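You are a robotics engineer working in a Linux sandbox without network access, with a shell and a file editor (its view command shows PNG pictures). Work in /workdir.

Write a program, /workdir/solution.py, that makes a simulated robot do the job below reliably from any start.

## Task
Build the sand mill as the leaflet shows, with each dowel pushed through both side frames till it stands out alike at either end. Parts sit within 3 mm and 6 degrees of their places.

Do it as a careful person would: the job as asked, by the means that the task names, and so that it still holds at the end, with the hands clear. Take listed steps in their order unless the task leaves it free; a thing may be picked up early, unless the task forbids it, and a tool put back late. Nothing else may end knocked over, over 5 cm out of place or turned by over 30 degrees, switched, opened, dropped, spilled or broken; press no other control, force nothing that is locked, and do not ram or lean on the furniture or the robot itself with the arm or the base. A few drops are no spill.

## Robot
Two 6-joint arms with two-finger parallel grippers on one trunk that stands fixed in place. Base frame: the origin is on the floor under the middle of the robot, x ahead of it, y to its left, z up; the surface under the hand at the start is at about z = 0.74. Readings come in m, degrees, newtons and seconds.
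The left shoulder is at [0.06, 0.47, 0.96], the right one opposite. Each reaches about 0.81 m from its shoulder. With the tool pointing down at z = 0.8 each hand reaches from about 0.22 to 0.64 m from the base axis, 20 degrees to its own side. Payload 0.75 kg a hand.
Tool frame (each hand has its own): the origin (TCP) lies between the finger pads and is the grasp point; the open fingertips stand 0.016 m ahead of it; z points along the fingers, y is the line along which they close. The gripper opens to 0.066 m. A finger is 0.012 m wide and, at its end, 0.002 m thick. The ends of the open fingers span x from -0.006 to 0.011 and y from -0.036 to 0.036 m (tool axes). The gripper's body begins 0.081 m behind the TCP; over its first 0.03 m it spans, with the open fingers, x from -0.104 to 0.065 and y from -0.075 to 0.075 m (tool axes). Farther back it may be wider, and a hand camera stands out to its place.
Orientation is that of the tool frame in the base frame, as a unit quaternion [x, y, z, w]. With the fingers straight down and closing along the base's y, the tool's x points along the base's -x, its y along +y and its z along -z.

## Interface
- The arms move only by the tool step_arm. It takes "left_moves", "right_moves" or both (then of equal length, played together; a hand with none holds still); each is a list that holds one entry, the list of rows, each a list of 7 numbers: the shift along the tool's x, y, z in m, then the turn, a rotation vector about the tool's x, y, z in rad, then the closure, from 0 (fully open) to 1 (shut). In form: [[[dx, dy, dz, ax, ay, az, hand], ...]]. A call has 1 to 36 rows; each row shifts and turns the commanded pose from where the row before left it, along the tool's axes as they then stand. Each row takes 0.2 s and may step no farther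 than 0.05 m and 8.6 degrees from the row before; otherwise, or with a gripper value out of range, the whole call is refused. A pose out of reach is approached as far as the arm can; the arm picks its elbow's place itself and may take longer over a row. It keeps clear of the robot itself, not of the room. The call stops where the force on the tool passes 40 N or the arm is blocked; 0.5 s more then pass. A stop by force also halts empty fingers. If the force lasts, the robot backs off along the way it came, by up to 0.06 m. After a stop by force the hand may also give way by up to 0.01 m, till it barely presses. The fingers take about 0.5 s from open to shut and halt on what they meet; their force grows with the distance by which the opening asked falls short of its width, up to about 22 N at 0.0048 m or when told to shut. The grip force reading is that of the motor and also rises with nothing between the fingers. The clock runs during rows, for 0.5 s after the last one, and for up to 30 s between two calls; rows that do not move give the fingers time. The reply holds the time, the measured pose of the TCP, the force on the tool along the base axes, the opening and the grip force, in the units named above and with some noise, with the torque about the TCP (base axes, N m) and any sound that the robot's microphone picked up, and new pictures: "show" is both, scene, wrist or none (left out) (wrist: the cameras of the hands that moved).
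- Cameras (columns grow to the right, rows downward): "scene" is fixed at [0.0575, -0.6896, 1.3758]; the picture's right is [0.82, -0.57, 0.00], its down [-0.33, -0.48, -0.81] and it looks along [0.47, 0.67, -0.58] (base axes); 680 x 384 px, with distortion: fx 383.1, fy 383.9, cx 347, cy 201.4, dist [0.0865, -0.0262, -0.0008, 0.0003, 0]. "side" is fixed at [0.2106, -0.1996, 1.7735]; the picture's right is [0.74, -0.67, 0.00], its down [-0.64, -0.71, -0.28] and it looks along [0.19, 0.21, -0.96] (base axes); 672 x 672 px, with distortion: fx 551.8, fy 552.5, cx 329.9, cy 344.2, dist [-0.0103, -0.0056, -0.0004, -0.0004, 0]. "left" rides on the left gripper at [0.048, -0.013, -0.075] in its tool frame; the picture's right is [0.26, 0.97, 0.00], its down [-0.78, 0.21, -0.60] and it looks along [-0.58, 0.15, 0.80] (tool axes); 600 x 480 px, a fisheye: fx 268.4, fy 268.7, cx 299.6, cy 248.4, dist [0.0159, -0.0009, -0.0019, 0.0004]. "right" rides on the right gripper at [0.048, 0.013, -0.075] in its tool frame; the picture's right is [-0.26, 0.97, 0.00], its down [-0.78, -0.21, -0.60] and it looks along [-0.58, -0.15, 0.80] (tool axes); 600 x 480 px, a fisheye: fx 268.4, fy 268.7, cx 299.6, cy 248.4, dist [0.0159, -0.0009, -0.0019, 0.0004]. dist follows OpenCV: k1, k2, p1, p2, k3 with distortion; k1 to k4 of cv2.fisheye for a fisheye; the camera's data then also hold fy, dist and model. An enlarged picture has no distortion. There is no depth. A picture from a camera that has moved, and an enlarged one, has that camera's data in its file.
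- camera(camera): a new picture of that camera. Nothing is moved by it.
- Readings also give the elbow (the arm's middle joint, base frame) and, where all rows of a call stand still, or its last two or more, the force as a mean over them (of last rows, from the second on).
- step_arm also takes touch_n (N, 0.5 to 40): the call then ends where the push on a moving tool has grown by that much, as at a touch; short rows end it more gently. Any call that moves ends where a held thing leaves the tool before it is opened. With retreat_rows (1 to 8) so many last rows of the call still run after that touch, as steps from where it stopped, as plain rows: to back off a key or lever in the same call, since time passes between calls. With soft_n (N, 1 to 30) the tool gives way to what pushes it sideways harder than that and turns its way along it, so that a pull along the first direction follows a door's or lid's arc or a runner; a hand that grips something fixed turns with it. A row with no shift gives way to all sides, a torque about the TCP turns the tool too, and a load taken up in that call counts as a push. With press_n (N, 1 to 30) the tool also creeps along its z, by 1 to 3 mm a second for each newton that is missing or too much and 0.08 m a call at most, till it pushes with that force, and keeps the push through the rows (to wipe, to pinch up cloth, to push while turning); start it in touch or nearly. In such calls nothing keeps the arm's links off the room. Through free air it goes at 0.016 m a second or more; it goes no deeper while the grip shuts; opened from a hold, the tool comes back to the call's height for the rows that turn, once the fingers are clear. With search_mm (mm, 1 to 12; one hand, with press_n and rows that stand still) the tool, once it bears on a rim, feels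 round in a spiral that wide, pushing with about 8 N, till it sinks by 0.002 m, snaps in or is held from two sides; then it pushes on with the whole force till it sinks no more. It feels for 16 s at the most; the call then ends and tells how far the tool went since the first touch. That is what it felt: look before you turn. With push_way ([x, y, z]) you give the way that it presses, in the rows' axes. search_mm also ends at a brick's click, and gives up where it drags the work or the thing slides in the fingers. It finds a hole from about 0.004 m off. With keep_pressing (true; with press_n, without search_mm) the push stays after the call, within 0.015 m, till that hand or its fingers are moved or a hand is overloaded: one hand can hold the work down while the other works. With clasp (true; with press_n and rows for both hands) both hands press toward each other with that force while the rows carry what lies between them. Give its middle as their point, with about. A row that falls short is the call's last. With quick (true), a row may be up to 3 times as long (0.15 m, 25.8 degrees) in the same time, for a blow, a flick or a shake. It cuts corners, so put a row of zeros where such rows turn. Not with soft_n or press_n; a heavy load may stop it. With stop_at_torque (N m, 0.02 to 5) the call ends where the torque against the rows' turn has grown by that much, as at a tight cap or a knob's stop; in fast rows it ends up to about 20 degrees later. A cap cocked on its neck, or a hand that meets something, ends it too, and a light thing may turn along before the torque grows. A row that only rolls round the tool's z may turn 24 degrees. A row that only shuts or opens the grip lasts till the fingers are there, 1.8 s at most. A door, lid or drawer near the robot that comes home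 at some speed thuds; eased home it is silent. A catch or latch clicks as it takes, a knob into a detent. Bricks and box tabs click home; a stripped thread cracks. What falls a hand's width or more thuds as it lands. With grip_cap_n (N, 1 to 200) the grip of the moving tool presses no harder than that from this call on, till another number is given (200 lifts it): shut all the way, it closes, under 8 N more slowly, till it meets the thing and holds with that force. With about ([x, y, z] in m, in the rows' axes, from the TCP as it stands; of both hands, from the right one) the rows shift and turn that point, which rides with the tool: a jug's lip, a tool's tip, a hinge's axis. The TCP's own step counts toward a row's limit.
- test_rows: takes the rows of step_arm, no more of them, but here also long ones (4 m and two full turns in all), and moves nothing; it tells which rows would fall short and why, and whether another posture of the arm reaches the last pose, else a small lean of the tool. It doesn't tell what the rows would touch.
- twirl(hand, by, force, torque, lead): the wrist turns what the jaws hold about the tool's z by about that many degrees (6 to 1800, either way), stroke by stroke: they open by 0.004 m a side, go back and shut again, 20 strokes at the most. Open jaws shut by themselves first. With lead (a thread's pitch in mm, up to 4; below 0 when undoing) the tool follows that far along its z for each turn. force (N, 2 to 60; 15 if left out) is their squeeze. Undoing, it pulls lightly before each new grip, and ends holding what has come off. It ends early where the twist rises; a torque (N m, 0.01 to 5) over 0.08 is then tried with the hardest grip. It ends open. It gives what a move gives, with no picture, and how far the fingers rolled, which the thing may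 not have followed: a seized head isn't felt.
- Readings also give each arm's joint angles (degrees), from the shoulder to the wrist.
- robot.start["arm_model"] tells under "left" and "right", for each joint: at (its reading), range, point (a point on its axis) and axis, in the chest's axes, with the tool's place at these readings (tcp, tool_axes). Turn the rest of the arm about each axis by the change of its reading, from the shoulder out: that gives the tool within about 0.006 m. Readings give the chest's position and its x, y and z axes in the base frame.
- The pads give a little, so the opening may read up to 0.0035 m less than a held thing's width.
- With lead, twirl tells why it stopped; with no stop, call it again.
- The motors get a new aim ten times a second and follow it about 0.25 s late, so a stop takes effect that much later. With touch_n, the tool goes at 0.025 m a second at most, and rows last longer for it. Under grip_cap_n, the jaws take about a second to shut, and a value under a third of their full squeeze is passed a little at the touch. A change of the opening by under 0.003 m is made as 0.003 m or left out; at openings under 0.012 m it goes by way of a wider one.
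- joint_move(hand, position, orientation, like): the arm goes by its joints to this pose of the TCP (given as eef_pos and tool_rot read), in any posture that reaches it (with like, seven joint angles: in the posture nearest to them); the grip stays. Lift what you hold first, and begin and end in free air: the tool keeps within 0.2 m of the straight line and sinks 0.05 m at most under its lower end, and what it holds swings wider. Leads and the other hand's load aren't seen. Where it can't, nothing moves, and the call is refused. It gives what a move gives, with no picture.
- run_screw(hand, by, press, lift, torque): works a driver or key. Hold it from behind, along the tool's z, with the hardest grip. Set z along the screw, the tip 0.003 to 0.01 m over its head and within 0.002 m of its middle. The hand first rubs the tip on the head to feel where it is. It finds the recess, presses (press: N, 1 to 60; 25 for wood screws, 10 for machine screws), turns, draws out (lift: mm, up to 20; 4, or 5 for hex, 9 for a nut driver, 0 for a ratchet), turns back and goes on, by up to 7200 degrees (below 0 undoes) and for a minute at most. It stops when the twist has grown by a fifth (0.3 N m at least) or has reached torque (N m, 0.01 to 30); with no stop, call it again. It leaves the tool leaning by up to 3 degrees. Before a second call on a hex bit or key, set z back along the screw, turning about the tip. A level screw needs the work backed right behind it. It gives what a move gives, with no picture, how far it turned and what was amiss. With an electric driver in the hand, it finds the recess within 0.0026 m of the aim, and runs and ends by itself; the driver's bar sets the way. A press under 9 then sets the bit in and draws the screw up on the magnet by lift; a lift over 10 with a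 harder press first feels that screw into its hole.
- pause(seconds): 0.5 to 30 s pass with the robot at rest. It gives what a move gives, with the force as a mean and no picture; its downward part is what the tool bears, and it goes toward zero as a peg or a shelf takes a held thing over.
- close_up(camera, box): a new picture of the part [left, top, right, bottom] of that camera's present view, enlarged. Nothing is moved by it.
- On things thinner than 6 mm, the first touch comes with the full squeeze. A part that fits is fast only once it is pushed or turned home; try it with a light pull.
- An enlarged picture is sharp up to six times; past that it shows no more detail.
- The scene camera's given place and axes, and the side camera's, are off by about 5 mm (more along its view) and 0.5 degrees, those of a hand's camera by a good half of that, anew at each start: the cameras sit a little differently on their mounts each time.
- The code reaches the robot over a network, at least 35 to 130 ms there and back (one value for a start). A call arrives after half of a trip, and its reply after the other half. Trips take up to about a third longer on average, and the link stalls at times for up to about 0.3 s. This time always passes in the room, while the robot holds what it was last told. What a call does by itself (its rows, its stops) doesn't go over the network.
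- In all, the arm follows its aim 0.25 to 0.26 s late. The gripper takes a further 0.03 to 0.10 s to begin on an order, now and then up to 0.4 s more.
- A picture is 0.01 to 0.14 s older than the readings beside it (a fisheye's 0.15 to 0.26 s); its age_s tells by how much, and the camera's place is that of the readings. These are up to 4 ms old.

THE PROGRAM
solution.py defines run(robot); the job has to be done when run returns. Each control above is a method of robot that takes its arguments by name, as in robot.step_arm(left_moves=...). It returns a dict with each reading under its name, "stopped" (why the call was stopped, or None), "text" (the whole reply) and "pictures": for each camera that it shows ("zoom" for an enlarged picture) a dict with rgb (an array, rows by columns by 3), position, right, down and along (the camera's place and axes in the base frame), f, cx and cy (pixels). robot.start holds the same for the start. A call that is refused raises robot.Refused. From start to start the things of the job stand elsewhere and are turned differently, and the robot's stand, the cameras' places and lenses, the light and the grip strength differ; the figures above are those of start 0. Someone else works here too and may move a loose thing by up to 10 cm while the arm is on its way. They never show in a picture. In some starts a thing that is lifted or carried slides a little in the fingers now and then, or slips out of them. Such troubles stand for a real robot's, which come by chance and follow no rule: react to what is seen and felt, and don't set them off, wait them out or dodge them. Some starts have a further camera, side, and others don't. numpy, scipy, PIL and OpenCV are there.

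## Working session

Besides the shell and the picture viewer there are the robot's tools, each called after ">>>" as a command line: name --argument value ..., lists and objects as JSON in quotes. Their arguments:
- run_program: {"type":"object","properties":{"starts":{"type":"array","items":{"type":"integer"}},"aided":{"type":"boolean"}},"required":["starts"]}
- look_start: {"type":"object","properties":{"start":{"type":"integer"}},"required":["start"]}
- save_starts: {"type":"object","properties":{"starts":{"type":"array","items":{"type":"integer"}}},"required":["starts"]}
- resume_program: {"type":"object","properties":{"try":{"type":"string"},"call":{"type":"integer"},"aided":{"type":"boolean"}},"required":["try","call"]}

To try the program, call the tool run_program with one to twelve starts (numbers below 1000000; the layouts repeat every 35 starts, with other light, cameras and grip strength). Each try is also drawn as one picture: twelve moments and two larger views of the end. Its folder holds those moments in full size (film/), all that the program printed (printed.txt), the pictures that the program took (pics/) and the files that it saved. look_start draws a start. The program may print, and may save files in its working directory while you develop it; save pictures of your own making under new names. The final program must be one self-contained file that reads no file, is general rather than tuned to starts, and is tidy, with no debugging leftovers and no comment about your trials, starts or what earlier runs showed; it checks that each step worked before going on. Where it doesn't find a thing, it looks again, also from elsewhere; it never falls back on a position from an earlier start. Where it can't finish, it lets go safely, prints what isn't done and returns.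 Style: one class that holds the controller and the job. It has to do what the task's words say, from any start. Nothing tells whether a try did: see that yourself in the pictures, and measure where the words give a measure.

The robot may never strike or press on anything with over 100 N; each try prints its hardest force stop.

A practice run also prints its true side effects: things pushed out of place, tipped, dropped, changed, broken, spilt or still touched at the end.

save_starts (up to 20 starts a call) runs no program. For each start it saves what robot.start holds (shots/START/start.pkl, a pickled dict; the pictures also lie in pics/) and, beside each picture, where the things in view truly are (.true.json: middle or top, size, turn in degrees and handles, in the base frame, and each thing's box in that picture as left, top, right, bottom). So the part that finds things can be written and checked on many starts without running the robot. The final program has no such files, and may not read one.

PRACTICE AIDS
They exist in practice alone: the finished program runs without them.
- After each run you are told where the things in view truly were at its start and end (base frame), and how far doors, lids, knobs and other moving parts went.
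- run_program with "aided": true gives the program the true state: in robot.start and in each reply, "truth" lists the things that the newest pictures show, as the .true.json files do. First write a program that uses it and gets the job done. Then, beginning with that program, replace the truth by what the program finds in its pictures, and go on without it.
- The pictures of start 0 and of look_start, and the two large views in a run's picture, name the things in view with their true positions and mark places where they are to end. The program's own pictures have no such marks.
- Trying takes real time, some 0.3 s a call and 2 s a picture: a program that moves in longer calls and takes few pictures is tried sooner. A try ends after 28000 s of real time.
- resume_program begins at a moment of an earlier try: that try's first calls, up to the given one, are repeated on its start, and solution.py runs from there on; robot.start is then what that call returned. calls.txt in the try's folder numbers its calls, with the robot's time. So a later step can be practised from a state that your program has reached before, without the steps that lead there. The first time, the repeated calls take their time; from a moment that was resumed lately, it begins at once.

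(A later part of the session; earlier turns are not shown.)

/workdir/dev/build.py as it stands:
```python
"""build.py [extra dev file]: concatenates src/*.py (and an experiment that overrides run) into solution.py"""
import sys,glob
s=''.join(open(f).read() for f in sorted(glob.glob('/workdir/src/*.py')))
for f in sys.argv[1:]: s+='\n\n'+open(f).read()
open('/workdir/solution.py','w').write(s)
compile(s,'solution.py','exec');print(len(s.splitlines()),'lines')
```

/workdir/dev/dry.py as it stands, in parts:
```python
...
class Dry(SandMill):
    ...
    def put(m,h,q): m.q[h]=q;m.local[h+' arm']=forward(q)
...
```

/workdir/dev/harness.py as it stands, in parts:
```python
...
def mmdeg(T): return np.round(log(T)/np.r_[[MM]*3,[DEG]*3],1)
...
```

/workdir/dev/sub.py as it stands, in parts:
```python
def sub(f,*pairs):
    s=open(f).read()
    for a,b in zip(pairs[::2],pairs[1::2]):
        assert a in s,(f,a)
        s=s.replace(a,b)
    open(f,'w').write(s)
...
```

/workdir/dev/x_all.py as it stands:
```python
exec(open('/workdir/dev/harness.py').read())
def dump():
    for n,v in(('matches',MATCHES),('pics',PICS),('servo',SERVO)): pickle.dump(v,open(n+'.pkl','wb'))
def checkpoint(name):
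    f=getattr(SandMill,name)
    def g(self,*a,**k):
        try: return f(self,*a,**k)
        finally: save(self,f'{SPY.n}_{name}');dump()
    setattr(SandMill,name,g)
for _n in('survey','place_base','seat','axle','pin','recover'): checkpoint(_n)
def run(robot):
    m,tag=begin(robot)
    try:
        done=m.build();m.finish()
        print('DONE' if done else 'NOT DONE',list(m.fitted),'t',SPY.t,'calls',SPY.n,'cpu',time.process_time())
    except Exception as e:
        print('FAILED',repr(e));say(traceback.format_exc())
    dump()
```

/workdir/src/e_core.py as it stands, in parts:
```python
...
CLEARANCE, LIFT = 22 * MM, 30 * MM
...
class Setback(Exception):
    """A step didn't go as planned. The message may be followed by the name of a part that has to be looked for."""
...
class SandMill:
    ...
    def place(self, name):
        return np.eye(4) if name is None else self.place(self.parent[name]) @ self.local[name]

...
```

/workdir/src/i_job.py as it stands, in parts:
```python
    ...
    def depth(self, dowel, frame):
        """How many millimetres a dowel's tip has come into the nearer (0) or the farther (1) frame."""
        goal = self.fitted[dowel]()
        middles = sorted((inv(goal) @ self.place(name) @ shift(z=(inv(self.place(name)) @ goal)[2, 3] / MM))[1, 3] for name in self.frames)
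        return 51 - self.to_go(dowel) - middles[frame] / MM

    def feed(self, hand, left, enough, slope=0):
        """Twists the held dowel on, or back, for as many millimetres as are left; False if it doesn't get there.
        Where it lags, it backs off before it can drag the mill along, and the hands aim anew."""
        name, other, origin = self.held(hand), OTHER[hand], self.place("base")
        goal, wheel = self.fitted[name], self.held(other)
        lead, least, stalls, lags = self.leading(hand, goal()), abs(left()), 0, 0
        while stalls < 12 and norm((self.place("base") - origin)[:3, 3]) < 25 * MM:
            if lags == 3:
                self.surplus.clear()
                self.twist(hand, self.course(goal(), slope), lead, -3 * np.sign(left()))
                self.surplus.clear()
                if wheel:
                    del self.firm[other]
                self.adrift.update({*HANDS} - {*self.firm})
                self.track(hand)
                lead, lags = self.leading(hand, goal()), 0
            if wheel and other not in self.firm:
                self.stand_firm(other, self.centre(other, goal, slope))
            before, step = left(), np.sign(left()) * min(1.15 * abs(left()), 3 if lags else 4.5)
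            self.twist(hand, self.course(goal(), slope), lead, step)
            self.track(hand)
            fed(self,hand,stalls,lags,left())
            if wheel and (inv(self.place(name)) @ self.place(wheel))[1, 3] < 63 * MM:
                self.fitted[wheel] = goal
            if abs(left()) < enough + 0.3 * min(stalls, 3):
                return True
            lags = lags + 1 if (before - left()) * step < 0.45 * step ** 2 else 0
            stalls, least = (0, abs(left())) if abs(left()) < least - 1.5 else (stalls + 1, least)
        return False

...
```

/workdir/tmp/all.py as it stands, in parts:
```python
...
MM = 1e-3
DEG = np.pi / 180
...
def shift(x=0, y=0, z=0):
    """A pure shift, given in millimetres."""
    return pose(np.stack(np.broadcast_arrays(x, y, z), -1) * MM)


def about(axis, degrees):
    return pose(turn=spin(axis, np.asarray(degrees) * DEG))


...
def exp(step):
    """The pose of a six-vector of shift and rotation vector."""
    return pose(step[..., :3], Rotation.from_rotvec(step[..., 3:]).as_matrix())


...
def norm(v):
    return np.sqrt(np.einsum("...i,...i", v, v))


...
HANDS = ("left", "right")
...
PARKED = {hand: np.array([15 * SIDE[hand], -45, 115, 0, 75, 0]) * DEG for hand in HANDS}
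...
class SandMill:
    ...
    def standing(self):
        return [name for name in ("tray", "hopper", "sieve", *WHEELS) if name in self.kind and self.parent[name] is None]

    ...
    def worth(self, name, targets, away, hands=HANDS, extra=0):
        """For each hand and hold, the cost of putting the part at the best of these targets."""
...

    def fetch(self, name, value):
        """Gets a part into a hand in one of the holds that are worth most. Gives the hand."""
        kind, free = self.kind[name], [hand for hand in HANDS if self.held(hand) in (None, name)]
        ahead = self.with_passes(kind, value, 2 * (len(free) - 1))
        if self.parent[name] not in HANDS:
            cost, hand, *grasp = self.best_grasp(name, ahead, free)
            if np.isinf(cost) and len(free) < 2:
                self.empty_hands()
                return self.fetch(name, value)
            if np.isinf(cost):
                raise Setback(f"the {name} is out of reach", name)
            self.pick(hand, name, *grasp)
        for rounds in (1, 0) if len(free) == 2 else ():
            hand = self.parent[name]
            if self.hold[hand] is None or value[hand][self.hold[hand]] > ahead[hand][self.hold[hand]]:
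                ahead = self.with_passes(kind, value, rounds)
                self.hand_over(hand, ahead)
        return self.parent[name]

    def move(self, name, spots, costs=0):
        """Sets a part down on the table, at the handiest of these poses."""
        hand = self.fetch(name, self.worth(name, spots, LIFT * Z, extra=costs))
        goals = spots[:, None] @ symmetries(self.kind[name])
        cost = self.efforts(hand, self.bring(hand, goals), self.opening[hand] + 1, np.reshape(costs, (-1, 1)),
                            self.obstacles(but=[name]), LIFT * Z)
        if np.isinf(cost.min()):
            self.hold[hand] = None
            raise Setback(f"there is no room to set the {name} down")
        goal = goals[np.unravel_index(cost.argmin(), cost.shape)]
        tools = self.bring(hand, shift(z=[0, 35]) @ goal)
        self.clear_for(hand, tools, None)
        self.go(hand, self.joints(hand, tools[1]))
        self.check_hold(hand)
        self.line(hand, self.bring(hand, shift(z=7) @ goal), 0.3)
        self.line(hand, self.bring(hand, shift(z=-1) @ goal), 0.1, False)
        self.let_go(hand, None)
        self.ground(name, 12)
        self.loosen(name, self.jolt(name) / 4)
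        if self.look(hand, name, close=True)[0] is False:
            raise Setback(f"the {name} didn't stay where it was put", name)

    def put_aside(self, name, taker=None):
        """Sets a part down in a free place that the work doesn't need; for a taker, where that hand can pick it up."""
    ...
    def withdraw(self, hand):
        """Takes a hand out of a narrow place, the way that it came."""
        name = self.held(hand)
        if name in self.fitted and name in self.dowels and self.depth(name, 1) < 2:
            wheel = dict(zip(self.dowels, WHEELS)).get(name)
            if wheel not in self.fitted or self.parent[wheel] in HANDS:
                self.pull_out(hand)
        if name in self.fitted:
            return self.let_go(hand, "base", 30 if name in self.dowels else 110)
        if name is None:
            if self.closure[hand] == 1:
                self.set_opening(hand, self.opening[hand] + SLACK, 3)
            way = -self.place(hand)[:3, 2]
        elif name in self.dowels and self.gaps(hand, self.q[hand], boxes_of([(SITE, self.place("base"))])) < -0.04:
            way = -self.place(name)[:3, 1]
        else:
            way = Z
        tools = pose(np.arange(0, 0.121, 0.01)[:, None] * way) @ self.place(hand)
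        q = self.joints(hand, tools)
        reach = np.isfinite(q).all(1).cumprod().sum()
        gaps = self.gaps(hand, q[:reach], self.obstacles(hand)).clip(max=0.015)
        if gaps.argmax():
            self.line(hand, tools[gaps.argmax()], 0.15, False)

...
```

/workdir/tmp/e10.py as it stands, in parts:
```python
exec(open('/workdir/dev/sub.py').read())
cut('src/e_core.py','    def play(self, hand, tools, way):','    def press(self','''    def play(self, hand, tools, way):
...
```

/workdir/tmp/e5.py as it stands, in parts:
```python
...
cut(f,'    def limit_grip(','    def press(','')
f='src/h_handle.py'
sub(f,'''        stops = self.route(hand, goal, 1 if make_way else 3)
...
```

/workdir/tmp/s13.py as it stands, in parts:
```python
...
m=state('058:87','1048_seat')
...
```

```bash
cd /workdir && cat src/d_holds.py; grep -E "FED" runs/066_start83/log.txt | cut -c1-260 | head -40
```

```text
# ---------------------------------------------------------------- ways to hold the parts

SLACK = 14


def pinches(points, closing, way, width, bite, tilts, cost=0.0, rolls=(0, 180)):
    """Holds that close along an axis on one of these points. The fingers come along the given way, or
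    tilted about that axis, and their tips reach past the point by the bite."""
    axes = pose(turn=np.column_stack([np.cross(closing, way), closing, way]))
    pad = np.array([3.5, 0, 16 - bite])
    return [(shift(*point) @ axes @ about(1, tilt) @ about(2, roll) @ shift(*-pad), width, pad * MM, cost)
            for point in points for tilt in tilts for roll in rolls]


def hold_set(kind, holds, axis=None, flip=None):
    """Keeps the holds in which the hand is clear of the part. A round part has an axis; flip is an axis
    about which half a turn leaves the part as it was."""
    own = boxes_of([(SHAPES[kind], np.eye(4))])
    kept = []
    for hold in holds:
        balls = hand_balls("left", min(hold[1] + SLACK, FULL_OPENING))
        if (box_gaps(apply(hold[0], balls[:, :3]), own) - balls[:, 3]).min() > 1.5 * MM:
            kept.append(hold)
    return dict(zip(("tool", "width", "pad", "cost"), map(np.array, zip(*kept))), axis=axis, flip=flip)


def symmetries(kind, step=10):
    holds = HOLDS[kind]
    turns = np.eye(4)[None] if holds["axis"] is None else about(holds["axis"], np.arange(0, 360, step))
    return turns if holds["flip"] is None else np.concatenate([turns, turns @ about(holds["flip"], 180)])


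def wheel_holds(kind):
    return hold_set(kind, pinches([(0, 0, 22)], Y, -Z, 38, 6, [0], rolls=[0])
                    + pinches([(0, -16, 0)], X, Y, 56, 8, (0, 20, 40), 1), axis=1, flip=2)


def cup_holds(kind, height, bite):
    return hold_set(kind, pinches([(0, 0, height)], X, -Z, 54, bite, range(0, 181, 15)), axis=2)


# The dowel's first hold is the one that it is pushed in with: at its very end, the camera facing its tip.
HOLDS = {
    "base": hold_set("base", pinches([(0, 37.8, -5)], Y, -Z, 36.4, 4, range(-45, 46, 15))
                     + pinches([(-25, 37.8, -5), (25, 37.8, -5)], Y, -Z, 36.4, 4, range(-45, 46, 15), 1.5)
                     + pinches([(78.3, 0, -5)], X, -Z, 47.4, 4, range(-45, 46, 15), 1.5), flip=2),
    "tray": hold_set("tray", pinches([(0, 0, 21.5)], Y, -Z, 38, 4.5, range(-60, 61, 15))
                     + pinches([(-32, 0, 21), (32, 0, 21)], Y, -Z, 38, 5, range(-60, 61, 30), 1)
                     + pinches([(52.7, 0, 23)], X, -Z, 2.6, 5, range(-45, 46, 15), 2)
                     + pinches([(-32, 0, 8), (32, 0, 8)], Y, Z, 38, 5, (-30, 0, 30), 1)
                     + pinches([(-32, 16, 13.5), (32, 16, 13.5)], Z, -Y, 27, 5, (-30, 0, 30), 1), flip=2),
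    "frame": hold_set("frame", pinches([(-10, 0, 90)], Y, -Z, 6, 8, range(-30, 46, 15))
                      + pinches([(-42, 0, 92), (10, 0, 52)], Y, -Z, 6, 8, range(-30, 46, 15), 1)
                      + pinches([(-74, 0, 120), (74, 0, 120), (-74, 0, 60), (74, 0, 60)], Y, -Z, 6, 8, range(-90, 91, 45), 2)
                      + [hold for way in (Y, -Y) for hold in pinches([(5, 0, 51.5)], Z, way, 31, 1.5, (-20, 0, 20), 5)
                         + pinches([(74, 0, 90)], X, way, 32, 1.5, (-20, 0, 20), 6)]),
    "deck": hold_set("deck", pinches([(0, 0, 3)], Y, -Z, 54, 6, range(-45, 46, 15))
                     + pinches([(-25, 0, 3), (25, 0, 3)], Y, -Z, 54, 6, range(-45, 46, 15), 1)
                     + pinches([(-14, 22, 3), (-14, -22, 3)], Y, -Z, 10.5, 4, (-20, 0, 20), 2)
                     + [hold for way in (Z, -Z) for hold in
                        pinches([(-28, 0, 3), (0, 0, 3), (28, 0, 3)], Y, way, 54, 1.5, (0,), 4)]),
    "dowel": hold_set("dowel", pinches([(0, -40.5, 0)], X, -Z, 10, 6.5, [57], rolls=[0])
                      + pinches([(0, 12, 0)], X, -Z, 10, 5, range(-30, 31, 15), 0.3)
                      + pinches([(0, 40, 0)], X, -Z, 10, 5, range(-30, 31, 15), 0.6)
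                      + pinches([(0, 25, 0)], X, -Z, 10, 3, range(-30, 31, 15), 1), axis=1, flip=2),
    "yellow": wheel_holds("yellow"), "red": wheel_holds("red"),
    "hopper": cup_holds("hopper", 36, 6), "sieve": cup_holds("sieve", 14, 4)}
# The poses of the tool whose shut fingertips touch the middle of a dowel's end.
FINGERTIPS = shift(y=-48) @ pose(turn=HOLDS["dowel"]["tool"][0, :3, :3]) @ about(1, [0, -20, -10, 10]) @ shift(-8, 0, -16)
# Above the deck, there is room to grip a dowel till it is so many millimetres short of its place.
SHORT = 5
PUSHING = shift(y=-SHORT) @ HOLDS["dowel"]["tool"][0]
# A dowel is twisted to and fro by so many degrees as it is pushed; by less where there is no room.
SWINGS = (12, 9, 6)
# Through a wheel a dowel is led downhill by so many degrees, on its way in and on its way out.
SLOPE_IN, SLOPE_OUT = 0.7, -1.2
# A wheel waits for its dowel so many millimetres off the middle, its hub close behind the nearer frame.
HUB_REACH = 1.5
# How a frame moves as it leans by one degree in its slots.
LEANING = adjoint(shift(z=-6)) @ np.r_[0, 0, 0, X * DEG]


def straddles(xs, middle, height, opening):
    """Braces from above with open fingers: the tool's pose on the base, for a push along its y; the opening; a cost."""
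    return [(shift(x, middle, height) @ about(1, tilt) @ about(0, 180) @ about(2, roll) @ shift(-3.5, 0, -16), opening, 0)
            for x in xs for tilt in range(-30, 31, 15) for roll in (0, 180)]


def props():
    """Braces with shut fingertips against the posts of the far frame."""
    tools = pointing(*np.array(np.meshgrid((-130, -110, -90, -70, -50), (60, 80), (0, 90, 180, 270))).reshape(3, -1))
    foremost = apply(tools, block(-5.5, 5.5, -2, 2, 0, 0))[..., 1].min(1)
    return [(shift(x, 28 - y, 116) @ tool @ shift(-3.5, 0, -16), 0, 2) for x in (-74, 74) for tool, y in zip(tools, foremost)]


# Bare frames are held by two tabs, each with one finger; once the deck joins them, one touch holds both.
BRACES = {decked: [np.array(column) for column in zip(*braces)] for decked, braces in (
    (False, straddles((-74, 74), 6, 157, 45.6)), (True, straddles((-35, 0, 35), -5.3, 139, FULL_OPENING) + props()))}
[627 0s]    FED 0 0 left 72.6 d [-0.8 -72.6 0.3] [0.8 -0.3] w [1.0 -1.4 0.4] l [0.3 0.2] b [377.6 95.0 1.2] s up -0.2 tip -0.2
[635 922s]    FED 0 0 left 41.5 d [0.8 -71.5 1.6] [0.0 -0.4] w [2.0 -1.0 0.5] l [1.9 1.3] b [378.4 94.7 1.5] s [0.2 -0.1 0.1 0.0 0.2 0.2] [-0.3 0.0 -0.0 -0.2 -0.0 -0.1] up 0.2 tip 0.2
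[638 925s]    FED 1 1 left 40.4 d [0.3 -70.4 1.0] [-0.1 -0.6] w [1.2 -0.5 0.3] l [1.9 0.7] b [378.8 94.4 1.8] s [0.6 -0.2 0.3 0.4 0.2 -0.2] [-0.4 0.1 -0.2 -0.3 0.1 -0.3] up -0.2 tip -0.2
[641 929s]    FED 0 2 left 39.0 d [-0.5 -69.0 1.0] [0.4 -0.6] w [1.1 0.2 0.4] l [2.0 -0.1] b [378.6 94.1 1.9] s [0.5 -0.0 0.0 -0.0 0.4 -0.1] [-0.5 0.2 -0.4 -0.4 0.1 -0.4] up -0.1 tip -0.2
[644 932s]    FED 1 0 left 38.2 d [0.1 -68.2 0.0] [-0.1 -1.5] w [1.3 0.3 0.8] l [2.1 0.4] b [378.9 94.0 2.1] s [0.8 -0.1 0.2 0.2 0.4 -0.1] [-0.7 0.3 -0.6 -0.5 0.1 -0.3] up 0.1 tip -0.1
[647 936s]    FED 0 1 left 36.8 d [0.1 -66.8 -0.6] [0.0 -1.3] w [1.7 0.2 1.6] l [2.0 0.1] b [378.9 93.7 2.4] s [0.8 -0.3 0.2 0.1 0.2 -0.1] [-0.8 0.4 -0.5 -0.6 -0.0 -0.2] up 0.7 tip 0.2
[650 940s]    FED 1 0 left 35.4 d [0.0 -65.4 -0.8] [0.2 -2.2] w [1.5 0.1 1.1] l [2.2 0.1] b [378.9 92.8 3.0] s [0.8 -0.3 0.3 0.1 0.4 0.1] [-0.8 0.4 -0.5 -0.5 -0.2 -0.4] up 0.8 tip 0.3
[653 943s]    FED 0 1 left 29.0 d [-2.4 -59.0 2.2] [0.3 -1.4] w [-2.5 -1.4 1.9] l [-0.7 0.1] b [378.1 91.8 3.1] s [0.5 -0.0 -0.1 -0.1 0.2 0.1] [-0.3 0.4 -0.4 -0.2 -0.2 -0.1] up 2.4 tip -1.1
[656 947s]    FED 0 0 left 28.3 d [0.2 -58.3 1.4] [0.3 -0.4] w [0.2 -2.0 1.4] l [1.1 1.8] b [378.6 91.1 3.4] s [0.5 -0.0 -0.1 -0.2 0.3 0.1] [-0.3 0.4 -0.3 -0.3 -0.3 -0.1] up 1.1 tip 0.6
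[659 950s]    FED 1 1 left 26.9 d [0.0 -56.9 0.8] [0.3 -0.2] w [0.5 -1.5 1.2] l [1.4 1.5] b [379.5 90.8 3.7] s [0.6 -0.1 -0.1 -0.4 0.4 0.3] [-0.5 0.5 -0.4 -0.2 -0.2 -0.4] up 0.9 tip 0.3
[662 954s]    FED 0 0 left 25.3 d [0.1 -55.3 0.9] [0.4 -0.2] w [0.7 -1.3 0.8] l [1.9 1.5] b [379.0 90.0 4.2] s [0.8 -0.2 0.0 -0.1 0.3 -0.1] [-0.6 0.5 -0.4 -0.2 -0.2 -0.4] up 0.7 tip 0.3
[665 958s]    FED 0 1 left 23.8 d [0.4 -53.8 0.8] [0.5 0.4] w [0.6 -1.0 0.9] l [2.0 1.2] b [379.4 89.3 4.6] s [0.8 -0.3 0.1 -0.2 0.3 0.1] [-0.7 0.4 -0.4 -0.2 -0.3 -0.5] up 0.7 tip 0.4
[668 961s]    FED 1 0 left 22.1 d [0.6 -52.1 0.7] [0.5 -0.2] w [0.8 -0.7 0.7] l [2.1 0.8] b [379.9 88.3 5.1] s [0.8 -0.3 0.2 0.1 0.5 -0.2] [-0.8 0.4 -0.3 -0.2 -0.3 -0.6] up 0.6 tip 0.4
[671 965s]    FED 0 1 left 17.3 d [0.1 -47.3 2.0] [0.9 -0.2] w [0.3 -1.0 1.3] l [0.6 0.4] b [379.3 86.8 5.5] s [0.7 -0.1 -0.0 -0.2 0.5 -0.0] [-0.5 0.3 -0.1 -0.1 -0.4 -0.4] up 1.1 tip 0.5
[674 969s]    FED 0 0 left 15.9 d [0.4 -45.9 2.1] [0.8 -0.7] w [0.7 -0.9 0.8] l [1.1 0.4] b [380.0 86.0 5.9] s [0.8 -0.1 0.0 -0.0 0.4 -0.4] [-0.4 0.3 -0.2 -0.3 -0.2 -0.3] up 0.8 tip 0.6
[677 972s]    FED 1 1 left 9.0 d [-2.8 -39.0 1.9] [-0.1 -0.9] w [-2.7 -1.2 1.7] l [-1.4 -0.1] b [378.9 85.7 6.1] s [0.4 0.1 -0.3 -0.4 0.2 0.2] [0.1 0.4 -0.3 -0.2 -0.1 -0.0] up 2.5 tip -1.4
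[680 976s]    FED 0 0 left 8.7 d [1.4 -38.7 2.3] [-0.2 -0.5] w [1.4 -2.3 1.7] l [0.7 2.2] b [379.5 85.5 6.2] s [0.5 0.0 -0.0 -0.0 0.2 -0.1] [-0.1 0.5 -0.3 -0.2 -0.0 -0.1] up 1.3 tip 0.9
[683 980s]    FED 1 1 left 8.0 d [1.7 -38.0 1.9] [0.1 -0.5] w [1.6 -2.4 1.4] l [1.6 2.7] b [379.8 85.4 6.4] s [0.6 -0.0 0.1 -0.0 0.4 -0.1] [-0.4 0.6 -0.4 -0.2 0.1 -0.3] up 1.3 tip 0.8
[686 983s]    FED 2 2 left 6.9 d [0.5 -36.9 1.5] [-0.1 -0.4] w [0.7 -2.1 1.2] l [1.8 2.5] b [379.5 85.1 6.5] s [0.7 -0.1 0.1 -0.1 0.3 -0.0] [-0.4 0.6 -0.6 -0.2 -0.0 -0.4] up 0.7 tip 0.4
[697 995s]    FED 0 0 left 6.6 d [1.4 -36.6 1.5] [0.5 -0.2] w [1.5 -2.0 0.6] l [1.5 2.1] b [380.3 84.6 6.8] s [0.2 -0.1 0.0 -0.4 0.1 0.4] [-0.2 -0.0 0.0 -0.2 -0.1 -0.0] up 0.8 tip 0.6
[700 999s]    FED 1 1 left 5.7 d [0.9 -35.7 1.3] [0.7 -0.3] w [1.1 -1.9 0.7] l [2.0 2.1] b [380.7 83.9 7.2] s [0.5 -0.1 0.1 -0.5 0.1 0.4] [-0.4 0.1 -0.1 -0.2 -0.1 -0.2] up 0.6 tip 0.5
[703 1003s]    FED 2 2 left 4.4 d [0.8 -34.4 1.0] [0.7 -0.5] w [1.0 -1.3 0.4] l [1.9 1.6] b [380.9 83.6 7.4] s [0.7 -0.1 0.1 -0.5 0.2 0.3] [-0.6 0.2 -0.3 -0.2 -0.0 -0.4] up 0.4 tip 0.3
[720 1026s]    FED 0 0 left 3.4 d [1.0 -33.4 0.3] [0.7 -1.0] w [1.6 -0.8 0.7] l [2.3 1.3] b [381.8 82.8 7.9] s [0.2 -0.1 0.0 -0.3 0.2 0.1] [-0.3 0.0 -0.1 -0.2 -0.1 -0.1] up 0.6 tip 0.5
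[723 1029s]    FED 1 1 left 2.5 d [0.7 -32.5 -0.4] [0.1 -2.1] w [1.2 -0.5 0.8] l [2.3 0.9] b [382.4 82.9 8.1] s [0.4 -0.1 0.1 -0.3 0.3 -0.1] [-0.5 0.2 -0.3 -0.2 -0.0 -0.4] up 1.0 tip 0.4
[726 1033s]    FED 0 2 left 1.8 d [0.5 -31.8 -0.4] [-0.2 -2.4] w [1.0 -0.2 1.1] l [1.9 0.4] b [382.4 82.5 8.2] s [0.8 -0.3 0.3 -0.0 0.2 -0.1] [-0.6 0.4 -0.5 -0.3 0.0 -0.4] up 1.2 tip 0.4
[734 1037s]    FED 0 0 left -48.8 d [-0.5 -32.6 0.5] [0.1 -1.2] w [-0.1 -0.2 1.3] l [0.6 -0.1] b [382.0 82.5 8.2] s [-0.3 0.1 -0.2 -0.4 -0.0 0.2] [0.1 0.3 -0.4 -0.2 0.2 -0.1] up 1.1 tip 0.2
[737 1041s]    FED 1 1 left -48.8 d [0.9 -33.7 1.4] [-0.6 -1.8] w [0.9 -0.6 2.3] l [-0.8 -0.2] b [382.3 82.3 8.2] s [-0.1 -0.0 0.0 -0.2 -0.1 -0.1] [0.0 0.3 -0.3 -0.1 0.1 -0.0] up 2.2 tip 0.9
[740 1044s]    FED 2 2 left -48.8 d [0.8 -35.6 2.1] [-0.1 -1.4] w [0.8 -0.1 2.3] l [-2.3 0.4] b [382.3 82.3 8.2] s [-0.1 -0.1 0.1 -0.0 0.1 -0.3] [-0.0 0.3 -0.2 -0.1 0.2 0.2] up 2.3 tip 0.8
[752 1059s]    FED 3 0 left -48.6 d [0.4 -35.3 0.7] [0.1 0.0] w [0.4 1.7 1.7] l [-3.0 -0.7] b [382.1 82.2 8.2] s [0.1 -0.0 -0.0 -0.2 -0.1 0.0] [-0.0 -0.0 0.1 0.0 -0.1 -0.0] up 0.8 tip 0.3
[755 1062s]    FED 4 1 left -48.6 d [0.5 -36.0 0.2] [-0.2 1.2] w [0.6 3.1 2.1] l [-4.1 -1.0] b [381.9 82.1 8.1] s [0.1 -0.2 0.1 0.0 -0.3 -0.0] [-0.0 -0.1 0.2 -0.0 -0.1 -0.1] up 0.7 tip 0.3
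[758 1066s]    FED 5 2 left -48.4 d [0.0 -36.8 0.4] [1.3 0.5] w [1.0 5.4 1.9] l [-4.4 -0.6] b [381.5 79.9 8.5] s [-0.0 0.0 -0.1 -0.3 -0.1 0.2] [0.0 -0.1 0.3 -0.0 -0.2 -0.0] up 0.9 tip 0.3
[771 1081s]    FED 6 0 left -48.1 d [0.2 -37.0 0.6] [0.4 0.4] w [0.7 2.9 2.2] l [-4.2 -0.5] b [380.9 78.8 8.2] s [-0.1 0.0 -0.1 -0.1 -0.2 0.4] [0.0 0.0 0.1 -0.0 -0.1 -0.1] up 0.9 tip 0.4
[774 1085s]    FED 7 1 left -48.0 d [0.4 -37.7 0.2] [0.3 1.3] w [0.9 3.6 2.5] l [-4.6 -0.3] b [380.5 78.0 8.2] s [-0.3 -0.0 -0.1 -0.2 -0.2 0.5] [0.1 0.0 0.1 -0.1 -0.1 0.0] up 1.0 tip 0.3
[777 1088s]    FED 8 2 left -47.4 d [0.4 -38.3 1.0] [0.6 1.1] w [0.6 4.7 2.3] l [-4.7 -0.4] b [380.6 77.2 8.5] s [-0.4 0.1 -0.0 0.2 -0.0 -0.1] [0.0 0.0 0.1 -0.2 -0.2 0.1] up 0.8 tip 0.4
[788 1100s]    FED 9 0 left -47.6 d [0.2 -37.7 1.0] [0.6 0.6] w [0.6 2.7 2.1] l [-4.4 -0.4] b [380.3 75.9 8.2] s [-0.2 0.1 -0.1 0.1 -0.1 -0.0] [0.1 -0.0 0.1 -0.1 -0.1 0.1] up 1.0 tip 0.3
[791 1103s]    FED 10 1 left -47.2 d [-0.1 -38.4 -0.1] [0.9 1.2] w [0.7 4.2 2.2] l [-4.9 -0.5] b [380.2 74.7 8.4] s [-0.2 0.0 -0.2 -0.1 -0.2 0.2] [0.1 -0.0 0.2 -0.2 -0.1 0.2] up 0.5 tip 0.3
[794 1107s]    FED 11 2 left -47.0 d [0.4 -38.8 0.5] [0.6 0.7] w [0.9 5.3 2.3] l [-4.8 -0.3] b [379.9 72.9 8.6] s [-0.3 0.1 -0.2 -0.1 -0.2 0.4] [-0.0 0.1 0.1 -0.0 -0.1 0.0] up 0.9 tip 0.3
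```

```bash
cd /workdir && cat dev/dry.py; cat tmp/s13.py; cat src/h_site.py
```

```text
"""dry.py LAYOUT.. : the whole job with perfect arms and eyes; env DROP=p drops loads at random"""
import os,sys,traceback,collections
LINES=[]
def say(*a): LINES.append(' '.join(map(str,a)))
exec(open('/workdir/dev/lib.py').read())
np.set_printoptions(precision=1,suppress=True)
def status(m): pass
def fed(*a): pass
DROP=float(os.environ.get('DROP',0))
class Robot(FakeRobot):
    class Refused(Exception): pass
    def pause(s,seconds): return None
class Dry(SandMill):
    def init(m,s):
        m.N=collections.Counter();m.rng=np.random.default_rng(s);m.notes=[];m.width={};n={};m.truth={}
        P=true_parts(layout_things(s%35));kinds=[k for k,_ in P]
        if 'rack' not in kinds:
            F=[T for k,T in P if k=='frame'];P.append(('rack',pose(np.r_[(F[0]+F[1])[:2,3]/2,.74],F[0][:3,:3])))
        if 'prop' not in kinds: P.append(('prop',dict(P)['deck']@shift(z=-12)))
        for kind,T in P:
            n[kind]=n.get(kind,0)+1
            if kind=='red': kind=WHEELS[(n[kind]+s)%2]
            m.add(kind+(f' {n[kind]}' if kind in NAMES else ''),None,T,spread(.5,.5),kind)
        pts=np.vstack([apply(m.place(k),SHAPES[m.kind[k]]['points']) for k in m.kind])
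        x0=min(.25,pts[:,0].min()-.015);y0=min(-.58,pts[:,1].min()-.03);y1=max(.58,pts[:,1].max()+.03)
        m.table=ConvexHull([(x,y) for x in(x0,.95) for y in(y0,y1)]).equations;m.surveyed=True
        m.add('leaflet',None,shift(pts[:,0].max()/MM+30,m.rng.uniform(-100,100),750),spread(1,1),'leaflet')
        m.reply={h+k:0 for h in HANDS for k in('_ft_force',)}
        for h in HANDS: m.put(h,PARKED[h])
    def put(m,h,q): m.q[h]=q;m.local[h+' arm']=forward(q)
    def take(m,reply):
        if not hasattr(m,'N'): SandMill.take(m,reply)
    def tick(m,t):
        m.N['t']+=t
        for h in HANDS:
            if m.held(h): m.N['laden']+=t
    def follow(m,hand,path,speed=1.,free=True,stay=False):
        path=np.vstack([m.q[hand],path]);t=pace(path,speed)[-1]*.2+1.4;m.tick(t);name=m.held(hand)
        if name:
            m.N['risk']+=m.load_risk(hand,path).mean()*t
            c=apply(m.tool(hand,path)@m.local[name],SHAPES[m.kind[name]]['points'].mean(0))
            if not within(m.table,c,0).all(): m.notes.append('off:'+name)
            if t>1.9 and m.rng.random()<DROP and m.N['drops']<5 and 'travel' in [f.name for f in traceback.extract_stack()]:
                k=m.rng.integers(len(path));m.put(hand,path[k]);m.drop(hand,name,c[k])
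        m.put(hand,path[-1]);m.resting[hand]=path[-1]
    def drop(m,hand,name,c):
        kind=m.kind[name];ways=RESTING[kind][kind in('frame','deck','dowel'):];ways=ways[:1 if kind=='base' else None]
        i=m.rng.integers(len(ways));m.N['drops']+=1;m.notes.append(f'DROP {name}/{i}')
        for k in range(500):
            T=pose(np.r_[c[:2]+m.rng.normal(0,.02+k*.001,2),TABLE_TOP])@about(2,m.rng.uniform(0,360))@ways[i][0];P=apply(T,SHAPES[kind]['points'])
            if box_gaps(P,boxes_of(m.things([name]))).min()>.004 and within(m.table,P,.01).all(): break
        m.truth[name]=T;say('dropped at',name,mmdeg(T),T[2,:3]);m.opening[hand]=0;raise Setback('the arm stopped: left')
    def find(m,name):
        m.tick(20);m.local[name]=m.truth.pop(name,m.local[name])
    def play(m,h,T,w): m.put(h,m.joints(h,T[-1]))
    def set_opening(m,hand,opening,rows=2):
        m.tick(.7+.2*rows)
        if opening is not None:
            m.closure[hand]=float(np.clip(1-opening/66,0,1));m.opening[hand]=max(min(opening,66),m.width.get(hand,0)-1 if sys._getframe(1).f_code.co_name=='grip' else 0)
    def grip(m,hand,name,hold,*a):
        m.width[hand]=HOLDS[m.kind[name]]['width'][hold];say('grip',hand,name,hold);m.N['grips']+=1
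        if HOLDS[m.kind[name]]['cost'][hold]>=2: m.notes.append(f'{name}#{hold}')
        if m.parent[name] in HANDS: m.notes.append(f'>{name[:2]}{m.place(name)[2,3]/MM-740:.0f}')
        SandMill.grip(m,hand,name,hold,*a)
    def put_aside(m,name,taker=None): m.notes.append('aside:'+name);SandMill.put_aside(m,name,taker)
    def move(m,name,*a):
        if name=='base': m.notes.append('BASE')
        SandMill.move(m,name,*a);m.local[name][2,3]+=.001
    def enter(m,h,g,*a):
        SandMill.enter(m,h,g,*a);m.notes.append(f'e{m.q[OTHER[h]][2]/DEG:.0f}/{m.q[h][2]/DEG:.0f}')
    def stand_firm(m,h,T): m.firm[h]=T
    def press(m,*a): pass
    def look(m,hand,*names,**k): m.tick(.3);return [True]*len(names)
    def vagueness(m,name): return 0
    def jostled(m,*a): pass
    def loosen(m,*a): pass
    def learn(m,*a): pass
    def let_go(m,hand,parent,*a,**k):
        name=m.held(hand);SandMill.let_go(m,hand,parent,*a,**k)
        if parent and m.kind[name] not in('dowel',*WHEELS):
            off=log(m.local[name]);m.local[name]=exp(off)
def one(s):
    LINES.clear();t=time.process_time();m=Dry(Robot(pickle.load(open(f'/workdir/shots/{s%35}/start.pkl','rb'))));m.init(s)
    g=globals();g['print']=lambda *a:m.notes.append('!!'+' '.join(map(str,a))[9:]+f'@{len(m.fitted)}')
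    try: done=m.build();m.finish()
    except Exception as e: done=traceback.format_exc()[-500:]
    del g['print'];open(f'/workdir/tmp/dry_{s}.txt','w').write('\n'.join(LINES))
    notes=[n.replace('the ','') for k,n in enumerate(m.notes) if not k or (n!=m.notes[k-1] and (n[0]!='!' or n not in m.notes[:k]))][:22]
    return f"{s} {'ok' if done is True else done} {m.holder and m.holder[0]} {mmdeg(m.place('base'))[[0,1,5]].round().astype(int)} t{m.N['t']:.0f} laden{m.N['laden']:.0f} risk{m.N['risk']:.0f} cpu{time.process_time()-t:.0f} "+' '.join(notes)
if __name__=='__main__':
    from multiprocessing import Pool
    S=[int(a) for a in sys.argv[1:]] or range(35)
    with Pool(2) as p:
        for r in p.imap(one,S): print(r,flush=True)
def say(*a): pass
exec(open('/workdir/dev/lib.py').read())
np.set_printoptions(precision=1,suppress=True,linewidth=200)
m=state('058:87','1048_seat')
print('base',mmdeg(m.place('base')),'deck',mmdeg(m.place('deck')))
T=m.across_frames(0,140)
for lab,B in (('now',None),('site',m.site)):
    if B is not None: m.local['base']=B;T=m.across_frames(0,140)
    v=m.worth('deck',T[None],47*MM*Z);print(lab,{h:v[h] for h in HANDS})
    a=m.with_passes('deck',v,2);print('ahead',a)
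    print(m.best_grasp('deck',a,HANDS)[:3])
z={h:np.zeros(len(HOLDS['deck']['cost'])) for h in HANDS}
for h in HANDS: print(h,m.best_grasp('deck',z,[h])[:3])

    # ------------------------------------------------------------ the building site

    def at_hand(self, wheel, hand):
        """Whether that hand can pick the wheel up by its discs, as it has to be held in the mill."""
        value = {hand: np.where(np.arange(len(HOLDS[wheel]["cost"])) == 0, 0, np.inf)}
        return self.best_grasp(wheel, value, [hand])[0] < 5

    def push_plan(self, site, hole, hands, boxes):
        """The best way to push a dowel into that hole with the base at that pose, while the other hand braces:
        the cost, the pushing hand, the way that it pushes, and the room that both hands need."""
        braces, openings, extra = BRACES["pin" in hole]
        best = (np.inf, None, None, [])
        for hand, turn in product(hands, about(2, [0, 180])):
            way = (site @ turn)[:3, 1]
            tools = site @ shift(HOLES[hole][0], 0, HOLES[hole][1]) @ turn @ about(1, range(0, 360, 15)) @ PUSHING
            costs = self.efforts(hand, tools, 10, self.scatter(hand, tools) / 2, boxes, 0.1 * way)
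            cost, tool = np.sort(costs)[:2].mean(), tools[costs.argmin()]
            if cost < best[0]:
                room = [shape for back in (0, 0.035, 0.07, 0.1) for shape in hand_shapes(hand, pose(-back * way) @ tool, 24)]
                tools = site @ turn @ shift(y=5) @ braces
                costs = self.efforts(OTHER[hand], tools, openings - SLACK, extra, joined(boxes, boxes_of(room)), 0 * Z)
                room += hand_shapes(OTHER[hand], tools[costs.argmin()], openings[costs.argmin()])
                best = min(best, (cost + np.sort(costs)[:2].mean() / 2, hand, way, room), key=lambda plan: plan[0])
        return best

    def site_cost(self, site, holder, boxes, limit):
        """How hard the dowels are to put in with the base at that pose, and the room that the hands need for it."""
        total, room = 0, []
        for hole, (x, z) in HOLES.items():
            cost, _, _, shapes = self.push_plan(site, hole, [OTHER[holder]] if "axle" in hole else HANDS, boxes)
            if "axle" in hole:
                tools = site @ shift(x, 0, z) @ symmetries("red") @ HOLDS["red"]["tool"][0]
                cost += np.sort(self.efforts(holder, tools, 38, self.scatter(holder, tools), boxes, 0.1 * Z))[:2].mean()
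            total, room = total + cost, room + shapes
            if total > limit:
                break
        return total, room

    def choose_site(self):
        """The pose for the base at which both hands can work well, with the least to be moved out of the way."""
        x, y, turn = np.meshgrid(np.arange(280, 481, 15), np.arange(-180, 181, 15), np.arange(0, 360, 15))
        sites = np.concatenate([self.place("base") @ about(2, [0, 180]),
                                shift(x.ravel(), y.ravel(), TABLE_TOP / MM + 18) @ about(2, turn.ravel())])
        fixed = self.things(["base", *self.standing()])
        rim = apply(sites, np.array([(x, y, -12) for x in range(-100, 101, 25) for y in (-55, 0, 55)]) * MM)
        gap = box_gaps(rim, boxes_of(fixed)).min(1)
        extra = 3 + 3 * np.maximum(1 - gap / 0.06, 0) ** 2
        extra[:2] -= 3
        extra[2:][((gap < 0.015) | ~within(self.table, rim, 0.005).all(1))[2:]] = np.inf
        for name in self.standing():
            extra += 1.5 * (box_gaps(rim, boxes_of([(SHAPES[name], self.place(name))])).min(1) < 0.04)
        sites, extra = sites[np.isfinite(extra)], extra[np.isfinite(extra)]

        def ease(hand, hole, tools, care):
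            tools = (sites @ shift(HOLES[hole][0], 0, HOLES[hole][1]))[:, None] @ tools
            return (strain(self.joints(hand, tools)) + 0.6 * (1 + tools[..., 2, 2]) + care * self.scatter(hand, tools)).min(1)

        ends = (about(2, [[0], [180]]) @ about(1, range(-45, 46, 15)) @ PUSHING).reshape(-1, 4, 4)
        tops = (about(2, [[0], [180]]) @ about(1, range(-30, 31, 15)) @ HOLDS["red"]["tool"][0]).reshape(-1, 4, 4)
        extra = np.array([extra + sum(2 * (not self.at_hand(wheel, holder)) for wheel in WHEELS) for holder in HANDS])
        bounds = extra + [sum(ease(holder, hole, tops, 1) + ease(OTHER[holder], hole, ends, 0.5)
                              for hole in ("low axle", "high axle")) for holder in HANDS]
        best, tried = (np.inf, None, None, None), 0
        for h, k in zip(*np.unravel_index(np.argsort(bounds, None), bounds.shape)):
            if bounds[h, k] + 0.7 > best[0] or (tried > 300 and best[0] < bounds[h, k] + 8):
                break
            mill = [(SHAPES["base"], sites[k]), *((SHAPES["frame"], sites[k] @ shift(y=y)) for y in (-25, 25))]
            poses, sizes = boxes_of([(SHAPES[self.kind[name]], self.place(name)) for name in self.kind
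                                     if name not in ("base", *self.standing(), *NAMES["frame"])] + [(FURNITURE, np.eye(4))])
            boxes = joined((poses, sizes + 8 * MM * (sizes > 0)), boxes_of(mill))
            cost, room = self.site_cost(sites[k], HANDS[h], boxes, best[0] - extra[h, k])
            tried += 1
            if cost + extra[h, k] < best[0]:
                best = (cost + extra[h, k], sites[k], HANDS[h], room)
        say('SITE',round(best[0],1),best[1] is not None and mmdeg(best[1])[[0,1,5]],best[2],'tried',tried,'of',np.isfinite(bounds).sum())
        if best[1] is None:
            raise Setback("there is no room to build the mill")
        _, self.site, self.holder, room = best
        self.reserved = [*room, (SITE, self.site)]
        self.orient_base(self.site)

    def clear_site(self):
        """Moves the parts aside that stand where the mill or the hands will be."""
        for name in self.standing():
            if box_gaps(apply(self.place(name), SHAPES[name]["points"]), boxes_of(self.reserved)).min() < 0.01:
                self.put_aside(name, self.holder if name in WHEELS else None)

    def place_base(self):
        for _ in range(4):
            if self.parent["base"] is None:
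                self.choose_site()
                self.clear_site()
                if np.allclose(self.site, self.place("base"), atol=0.01):
                    return
                self.review()
                self.clear_site()
            x, y, turn = np.array(np.meshgrid((0, -8, 8), (0, -8, 8), (0, -5, 5))).reshape(3, -1)
            self.move("base", self.site @ shift(x, y) @ about(2, turn), 0.3 * (np.abs(x) + np.abs(y) + np.abs(turn)))
        raise Setback("the base doesn't come to a good place")
```

```bash
cd /workdir && export OMP_NUM_THREADS=1 OPENBLAS_NUM_THREADS=1 && cat > tmp/e11.py <<'EOF'
exec(open('/workdir/dev/sub.py').read())
sub('h_handle',
'''    def fetch(self, name, value):
        """Gets a part into a hand in one of the holds that are worth most. Gives the hand."""''',
'''    def fetch(self, name, value, direct=False):
        """Gets a part into a hand in one of the holds that are worth most; unless it has to be direct, if need be
        by way of a handier place on the table. Gives the hand."""''',
'''                return self.fetch(name, value)
            if np.isinf(cost):
                raise Setback(f"the {name} is out of reach", name)
''',
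'''                return self.fetch(name, value, direct)
            if np.isinf(cost) and not direct:
                self.put_aside(name)
                return self.fetch(name, value, True)
            if np.isinf(cost):
                raise Setback(f"the {name} is out of reach", name)
''',
'''self.worth(name, spots, LIFT * Z, extra=costs))''','''self.worth(name, spots, LIFT * Z, extra=costs), True)''')
sub('i_job','while stalls < 12 and norm((self.place("base") - origin)[:3, 3]) < 25 * MM:','while stalls < 15 and norm((self.place("base") - origin)[:3, 3]) < 45 * MM:')
sub('k_run','''            if wheel not in self.fitted or self.parent[wheel] in HANDS:
''','''            if wheel not in self.fitted or self.parent[wheel] in HANDS and self.depth(name, 0) < 22:
''')
EOF
cat dev/sub.py; python3 tmp/e11.py && python3 dev/build.py dev/x_all.py && python3 tmp/s13.py
```

```text
def sub(f,*pairs):
    s=open(f).read()
    for a,b in zip(pairs[::2],pairs[1::2]):
        assert a in s,(f,a)
        s=s.replace(a,b)
    open(f,'w').write(s)
def cut(f,a,b,new):
    s=open(f).read();i=s.index(a);j=s.index(b,i) if b else len(s)
    open(f,'w').write(s[:i]+new+s[j:])Traceback (most recent call last):
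  File "/workdir/tmp/e11.py", line 2, in <module>
    sub('h_handle',
    ~~~^^^^^^^^^^^^
    '''    def fetch(self, name, value):
    ^^^^^^^^^^^^^^^^^^^^^^^^^^^^^^^^^^^^
    ...<14 lines>...
    ''',
    ^^^^
    '''self.worth(name, spots, LIFT * Z, extra=costs))''','''self.worth(name, spots, LIFT * Z, extra=costs), True)''')
    ^^^^^^^^^^^^^^^^^^^^^^^^^^^^^^^^^^^^^^^^^^^^^^^^^^^^^^^^^^^^^^^^^^^^^^^^^^^^^^^^^^^^^^^^^^^^^^^^^^^^^^^^^^^^^^^^^^
  File "<string>", line 2, in sub
FileNotFoundError: [Errno 2] No such file or directory: 'h_handle'
```

```bash
cd /workdir && export OMP_NUM_THREADS=1 OPENBLAS_NUM_THREADS=1 && sed -i "s#sub('h_handle'#sub('src/h_handle.py'#; s#sub('i_job'#sub('src/i_job.py'#; s#sub('k_run'#sub('src/k_run.py'#; s#if np.isinf(cost) and not direct:#if np.isinf(cost) and not direct and np.isfinite([*value.values()]).any():#" tmp/e11.py && python3 tmp/e11.py && python3 dev/build.py dev/x_all.py && cat >> tmp/s13.py <<'EOF'
for n in m.standing(): print(n,mmdeg(m.place(n)))
EOF
python3 tmp/s13.py; time python3 dev/dry.py 17 30
```

```text
2868 lines
base [444.7 171.6 758.6   0.4   0.2 -19.9] deck [ 676.  -152.2  751.5   -0.3    0.7  -66.8]
now {'left': array([0.7, 0.7, 0.1, 0.1, 0. , 0.2, 0. , 0.4, 0.2, 0.5, inf, inf, inf, inf, 1.6, 1.6, 1.1, 1.1, 1. , 1.1, 1. , 1.3, 1. , 1.4, inf, inf, inf, inf, inf, 1.7, 1.1, 1.1, 1. , 1.2, 1. , 1.4, inf, inf,
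       inf, inf, inf, inf, 2. , 2.2, 2. , 2.5, 2.3, 2.8, 2. , 2. , 2. , 2.2, inf, 2.8, inf, inf, inf, inf, inf, inf, 4. , 4.3, 4. , 4.4, 4. , 4.4]), 'right': array([inf, inf, inf, inf, inf, inf, inf, inf, inf, inf, inf, inf, inf, inf, inf, inf, inf, inf, inf, inf, inf, inf, inf, inf, inf, inf, inf, inf, inf, inf, inf, inf, inf, inf, inf, inf, inf, inf,
       inf, inf, inf, inf, inf, inf, inf, inf, inf, inf, inf, inf, inf, inf, inf, inf, inf, inf, inf, inf, inf, inf, inf, inf, inf, inf, inf, inf])}
ahead {'left': array([ 0.7,  0.7,  0.1,  0.1,  0. ,  0.2,  0. ,  0.4,  0.2,  0.5,  inf,  inf,  inf,  inf,  1.6,  1.6,  1.1,  1.1,  1. ,  1.1,  1. ,  1.3,  1. ,  1.4, 18.6, 18.4,  inf, 18.8, 18.8,  1.7,  1.1,  1.1,
        1. ,  1.2,  1. ,  1.4, 14.4, 18. , 14.3, 18. , 14.3, 14.3,  2. ,  2.2,  2. ,  2.5,  2.3,  2.8,  2. ,  2. ,  2. ,  2.2,  inf,  2.8, 16.6, 16.7,  inf,  inf, 17.4, 17.2,  4. ,  4.3,  4. ,  4.4,
        4. ,  4.4]), 'right': array([ inf,  inf,  inf,  inf,  inf,  inf,  inf,  inf,  inf,  inf,  inf,  inf,  inf,  inf,  8. ,  inf,  inf,  inf,  inf,  inf,  inf,  inf,  inf,  inf,  inf,  inf,  inf,  inf,  inf,  inf,  inf,  inf,
        inf,  inf,  8.4,  inf,  8. ,  inf,  7.6,  8. ,  7.4,  7.4,  inf,  inf,  inf,  inf,  inf,  inf,  inf,  inf,  inf,  inf,  inf,  inf, 10.3, 10.4,  inf,  inf, 10.4, 10.3,  inf,  inf,  inf,  inf,
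       11.5,  inf])}
(inf, None, None)
site {'left': array([0.2, 0.2, 0.1, 0.1, 0. , 0. , 0. , 0. , 0.1, 0.1, inf, inf, inf, inf, 1.2, 1.2, 1.1, 1.1, 1. , 1. , 1. , 1. , 1. , 1.1, inf, inf, inf, inf, inf, 1.2, 1.1, 1.1, 1. , 1. , 1. , 1. , inf, inf,
       inf, inf, inf, inf, 2. , 2. , 2. , 2. , 2.1, 2.2, 2. , 2. , 2. , 2. , inf, 2.5, inf, inf, inf, inf, inf, inf, 4. , 4. , 4. , 4. , 4. , 4. ]), 'right': array([inf, inf, inf, inf, inf, inf, inf, inf, inf, inf, inf, inf, inf, inf, inf, inf, inf, inf, inf, inf, inf, inf, inf, inf, inf, inf, inf, inf, inf, inf, inf, inf, inf, inf, inf, inf, inf, inf,
       inf, inf, inf, inf, inf, inf, inf, inf, inf, inf, inf, inf, inf, inf, inf, inf, inf, inf, inf, inf, inf, inf, inf, inf, inf, inf, inf, inf])}
ahead {'left': array([ 0.2,  0.2,  0.1,  0.1,  0. ,  0. ,  0. ,  0. ,  0.1,  0.1,  inf,  inf,  inf,  inf,  1.2,  1.2,  1.1,  1.1,  1. ,  1. ,  1. ,  1. ,  1. ,  1.1, 18.6, 18.4,  inf, 18.8, 18.8,  1.2,  1.1,  1.1,
        1. ,  1. ,  1. ,  1. , 14.4, 18. , 14.3, 18. , 14.3, 14.3,  2. ,  2. ,  2. ,  2. ,  2.1,  2.2,  2. ,  2. ,  2. ,  2. ,  inf,  2.5, 16.6, 16.7,  inf,  inf, 17.4, 17.2,  4. ,  4. ,  4. ,  4. ,
        4. ,  4. ]), 'right': array([ inf,  inf,  inf,  inf,  inf,  inf,  inf,  inf,  inf,  inf,  inf,  inf,  inf,  inf,  8. ,  inf,  inf,  inf,  inf,  inf,  inf,  inf,  inf,  inf,  inf,  inf,  inf,  inf,  inf,  inf,  inf,  inf,
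        inf,  inf,  8. ,  inf,  7.6,  inf,  7.5,  7.6,  7.4,  7.4,  inf,  inf,  inf,  inf,  inf,  inf,  inf,  inf,  inf,  inf,  inf,  inf, 10.3, 10.4,  inf,  inf, 10.4, 10.3,  inf,  inf,  inf,  inf,
       11.1,  inf])}
(inf, None, None)
left (inf, None, None)
right (np.float64(48.53919287366995), 'right', np.int64(50))
hopper [712.8 304.6 740.3  -0.   -0.1   0. ]
sieve [431.7 257.6 740.6   1.2   2.2 -25.2]
17 ok l [355 120 180] t1049 laden799 risk934 cpu54 aside:sieve BASE >do79 e96/107 aside:red >do92 e82/98 deck#49 >de131 >do90 >do165 off:dowel 3 e64/113 >do72 >do138 e90/89
30 ok r [355 -15   0] t1000 laden754 risk861 cpu56 aside:hopper BASE >do162 e59/116 >do185 e72/128 deck#53 !!deck lies badly in fingers@7 deck#58 >de233 >de236 >do82 e60/103 >do131 e39/131 !!left arm finds no way@10
real	0m57.040s
user	1m50.091s
sys	0m0.782s
```

```bash
cd /workdir && export OMP_NUM_THREADS=1 OPENBLAS_NUM_THREADS=1 && python3 - <<'EOF'
exec(open('/workdir/dev/sub.py').read())
sub('dev/dry.py',"        for h in HANDS: m.put(h,PARKED[h])\n","""        for h in HANDS: m.put(h,PARKED[h])
        if s>=35:
            for h in HANDS: m.local[h+' stand']=m.local[h+' stand']@exp(m.rng.normal(0,1,6)*np.r_[[5*MM]*2,3*MM,[.3*DEG]*3])
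            m.dice=np.random.default_rng(s)
        if os.environ.get('DECK'):
            x,y,w=eval(os.environ['DECK']);m.local['deck']=shift(x,y,751.5)@about(2,w);m.local['prop']=m.local['deck']@shift(z=-12)
""")
EOF
(DECK=679,-150,-66.8 python3 dev/dry.py 17 52)
```

```text
17 ok l [355 120 180] t1047 laden799 risk935 cpu57 aside:sieve BASE >do79 e96/107 aside:red >do92 e82/98 deck#49 >de131 >do90 >do165 off:dowel 3 e64/113 >do72 >do138 e90/89
52 ok l [355  60   0] t1080 laden813 risk930 cpu61 aside:tray aside:sieve BASE aside:yellow >ye159 >do168 e74/109 >do100 e79/117 deck#51 deck#59 >de233 >de278 >do106 >do158 e90/96 >do105 >do223 e59/122
```

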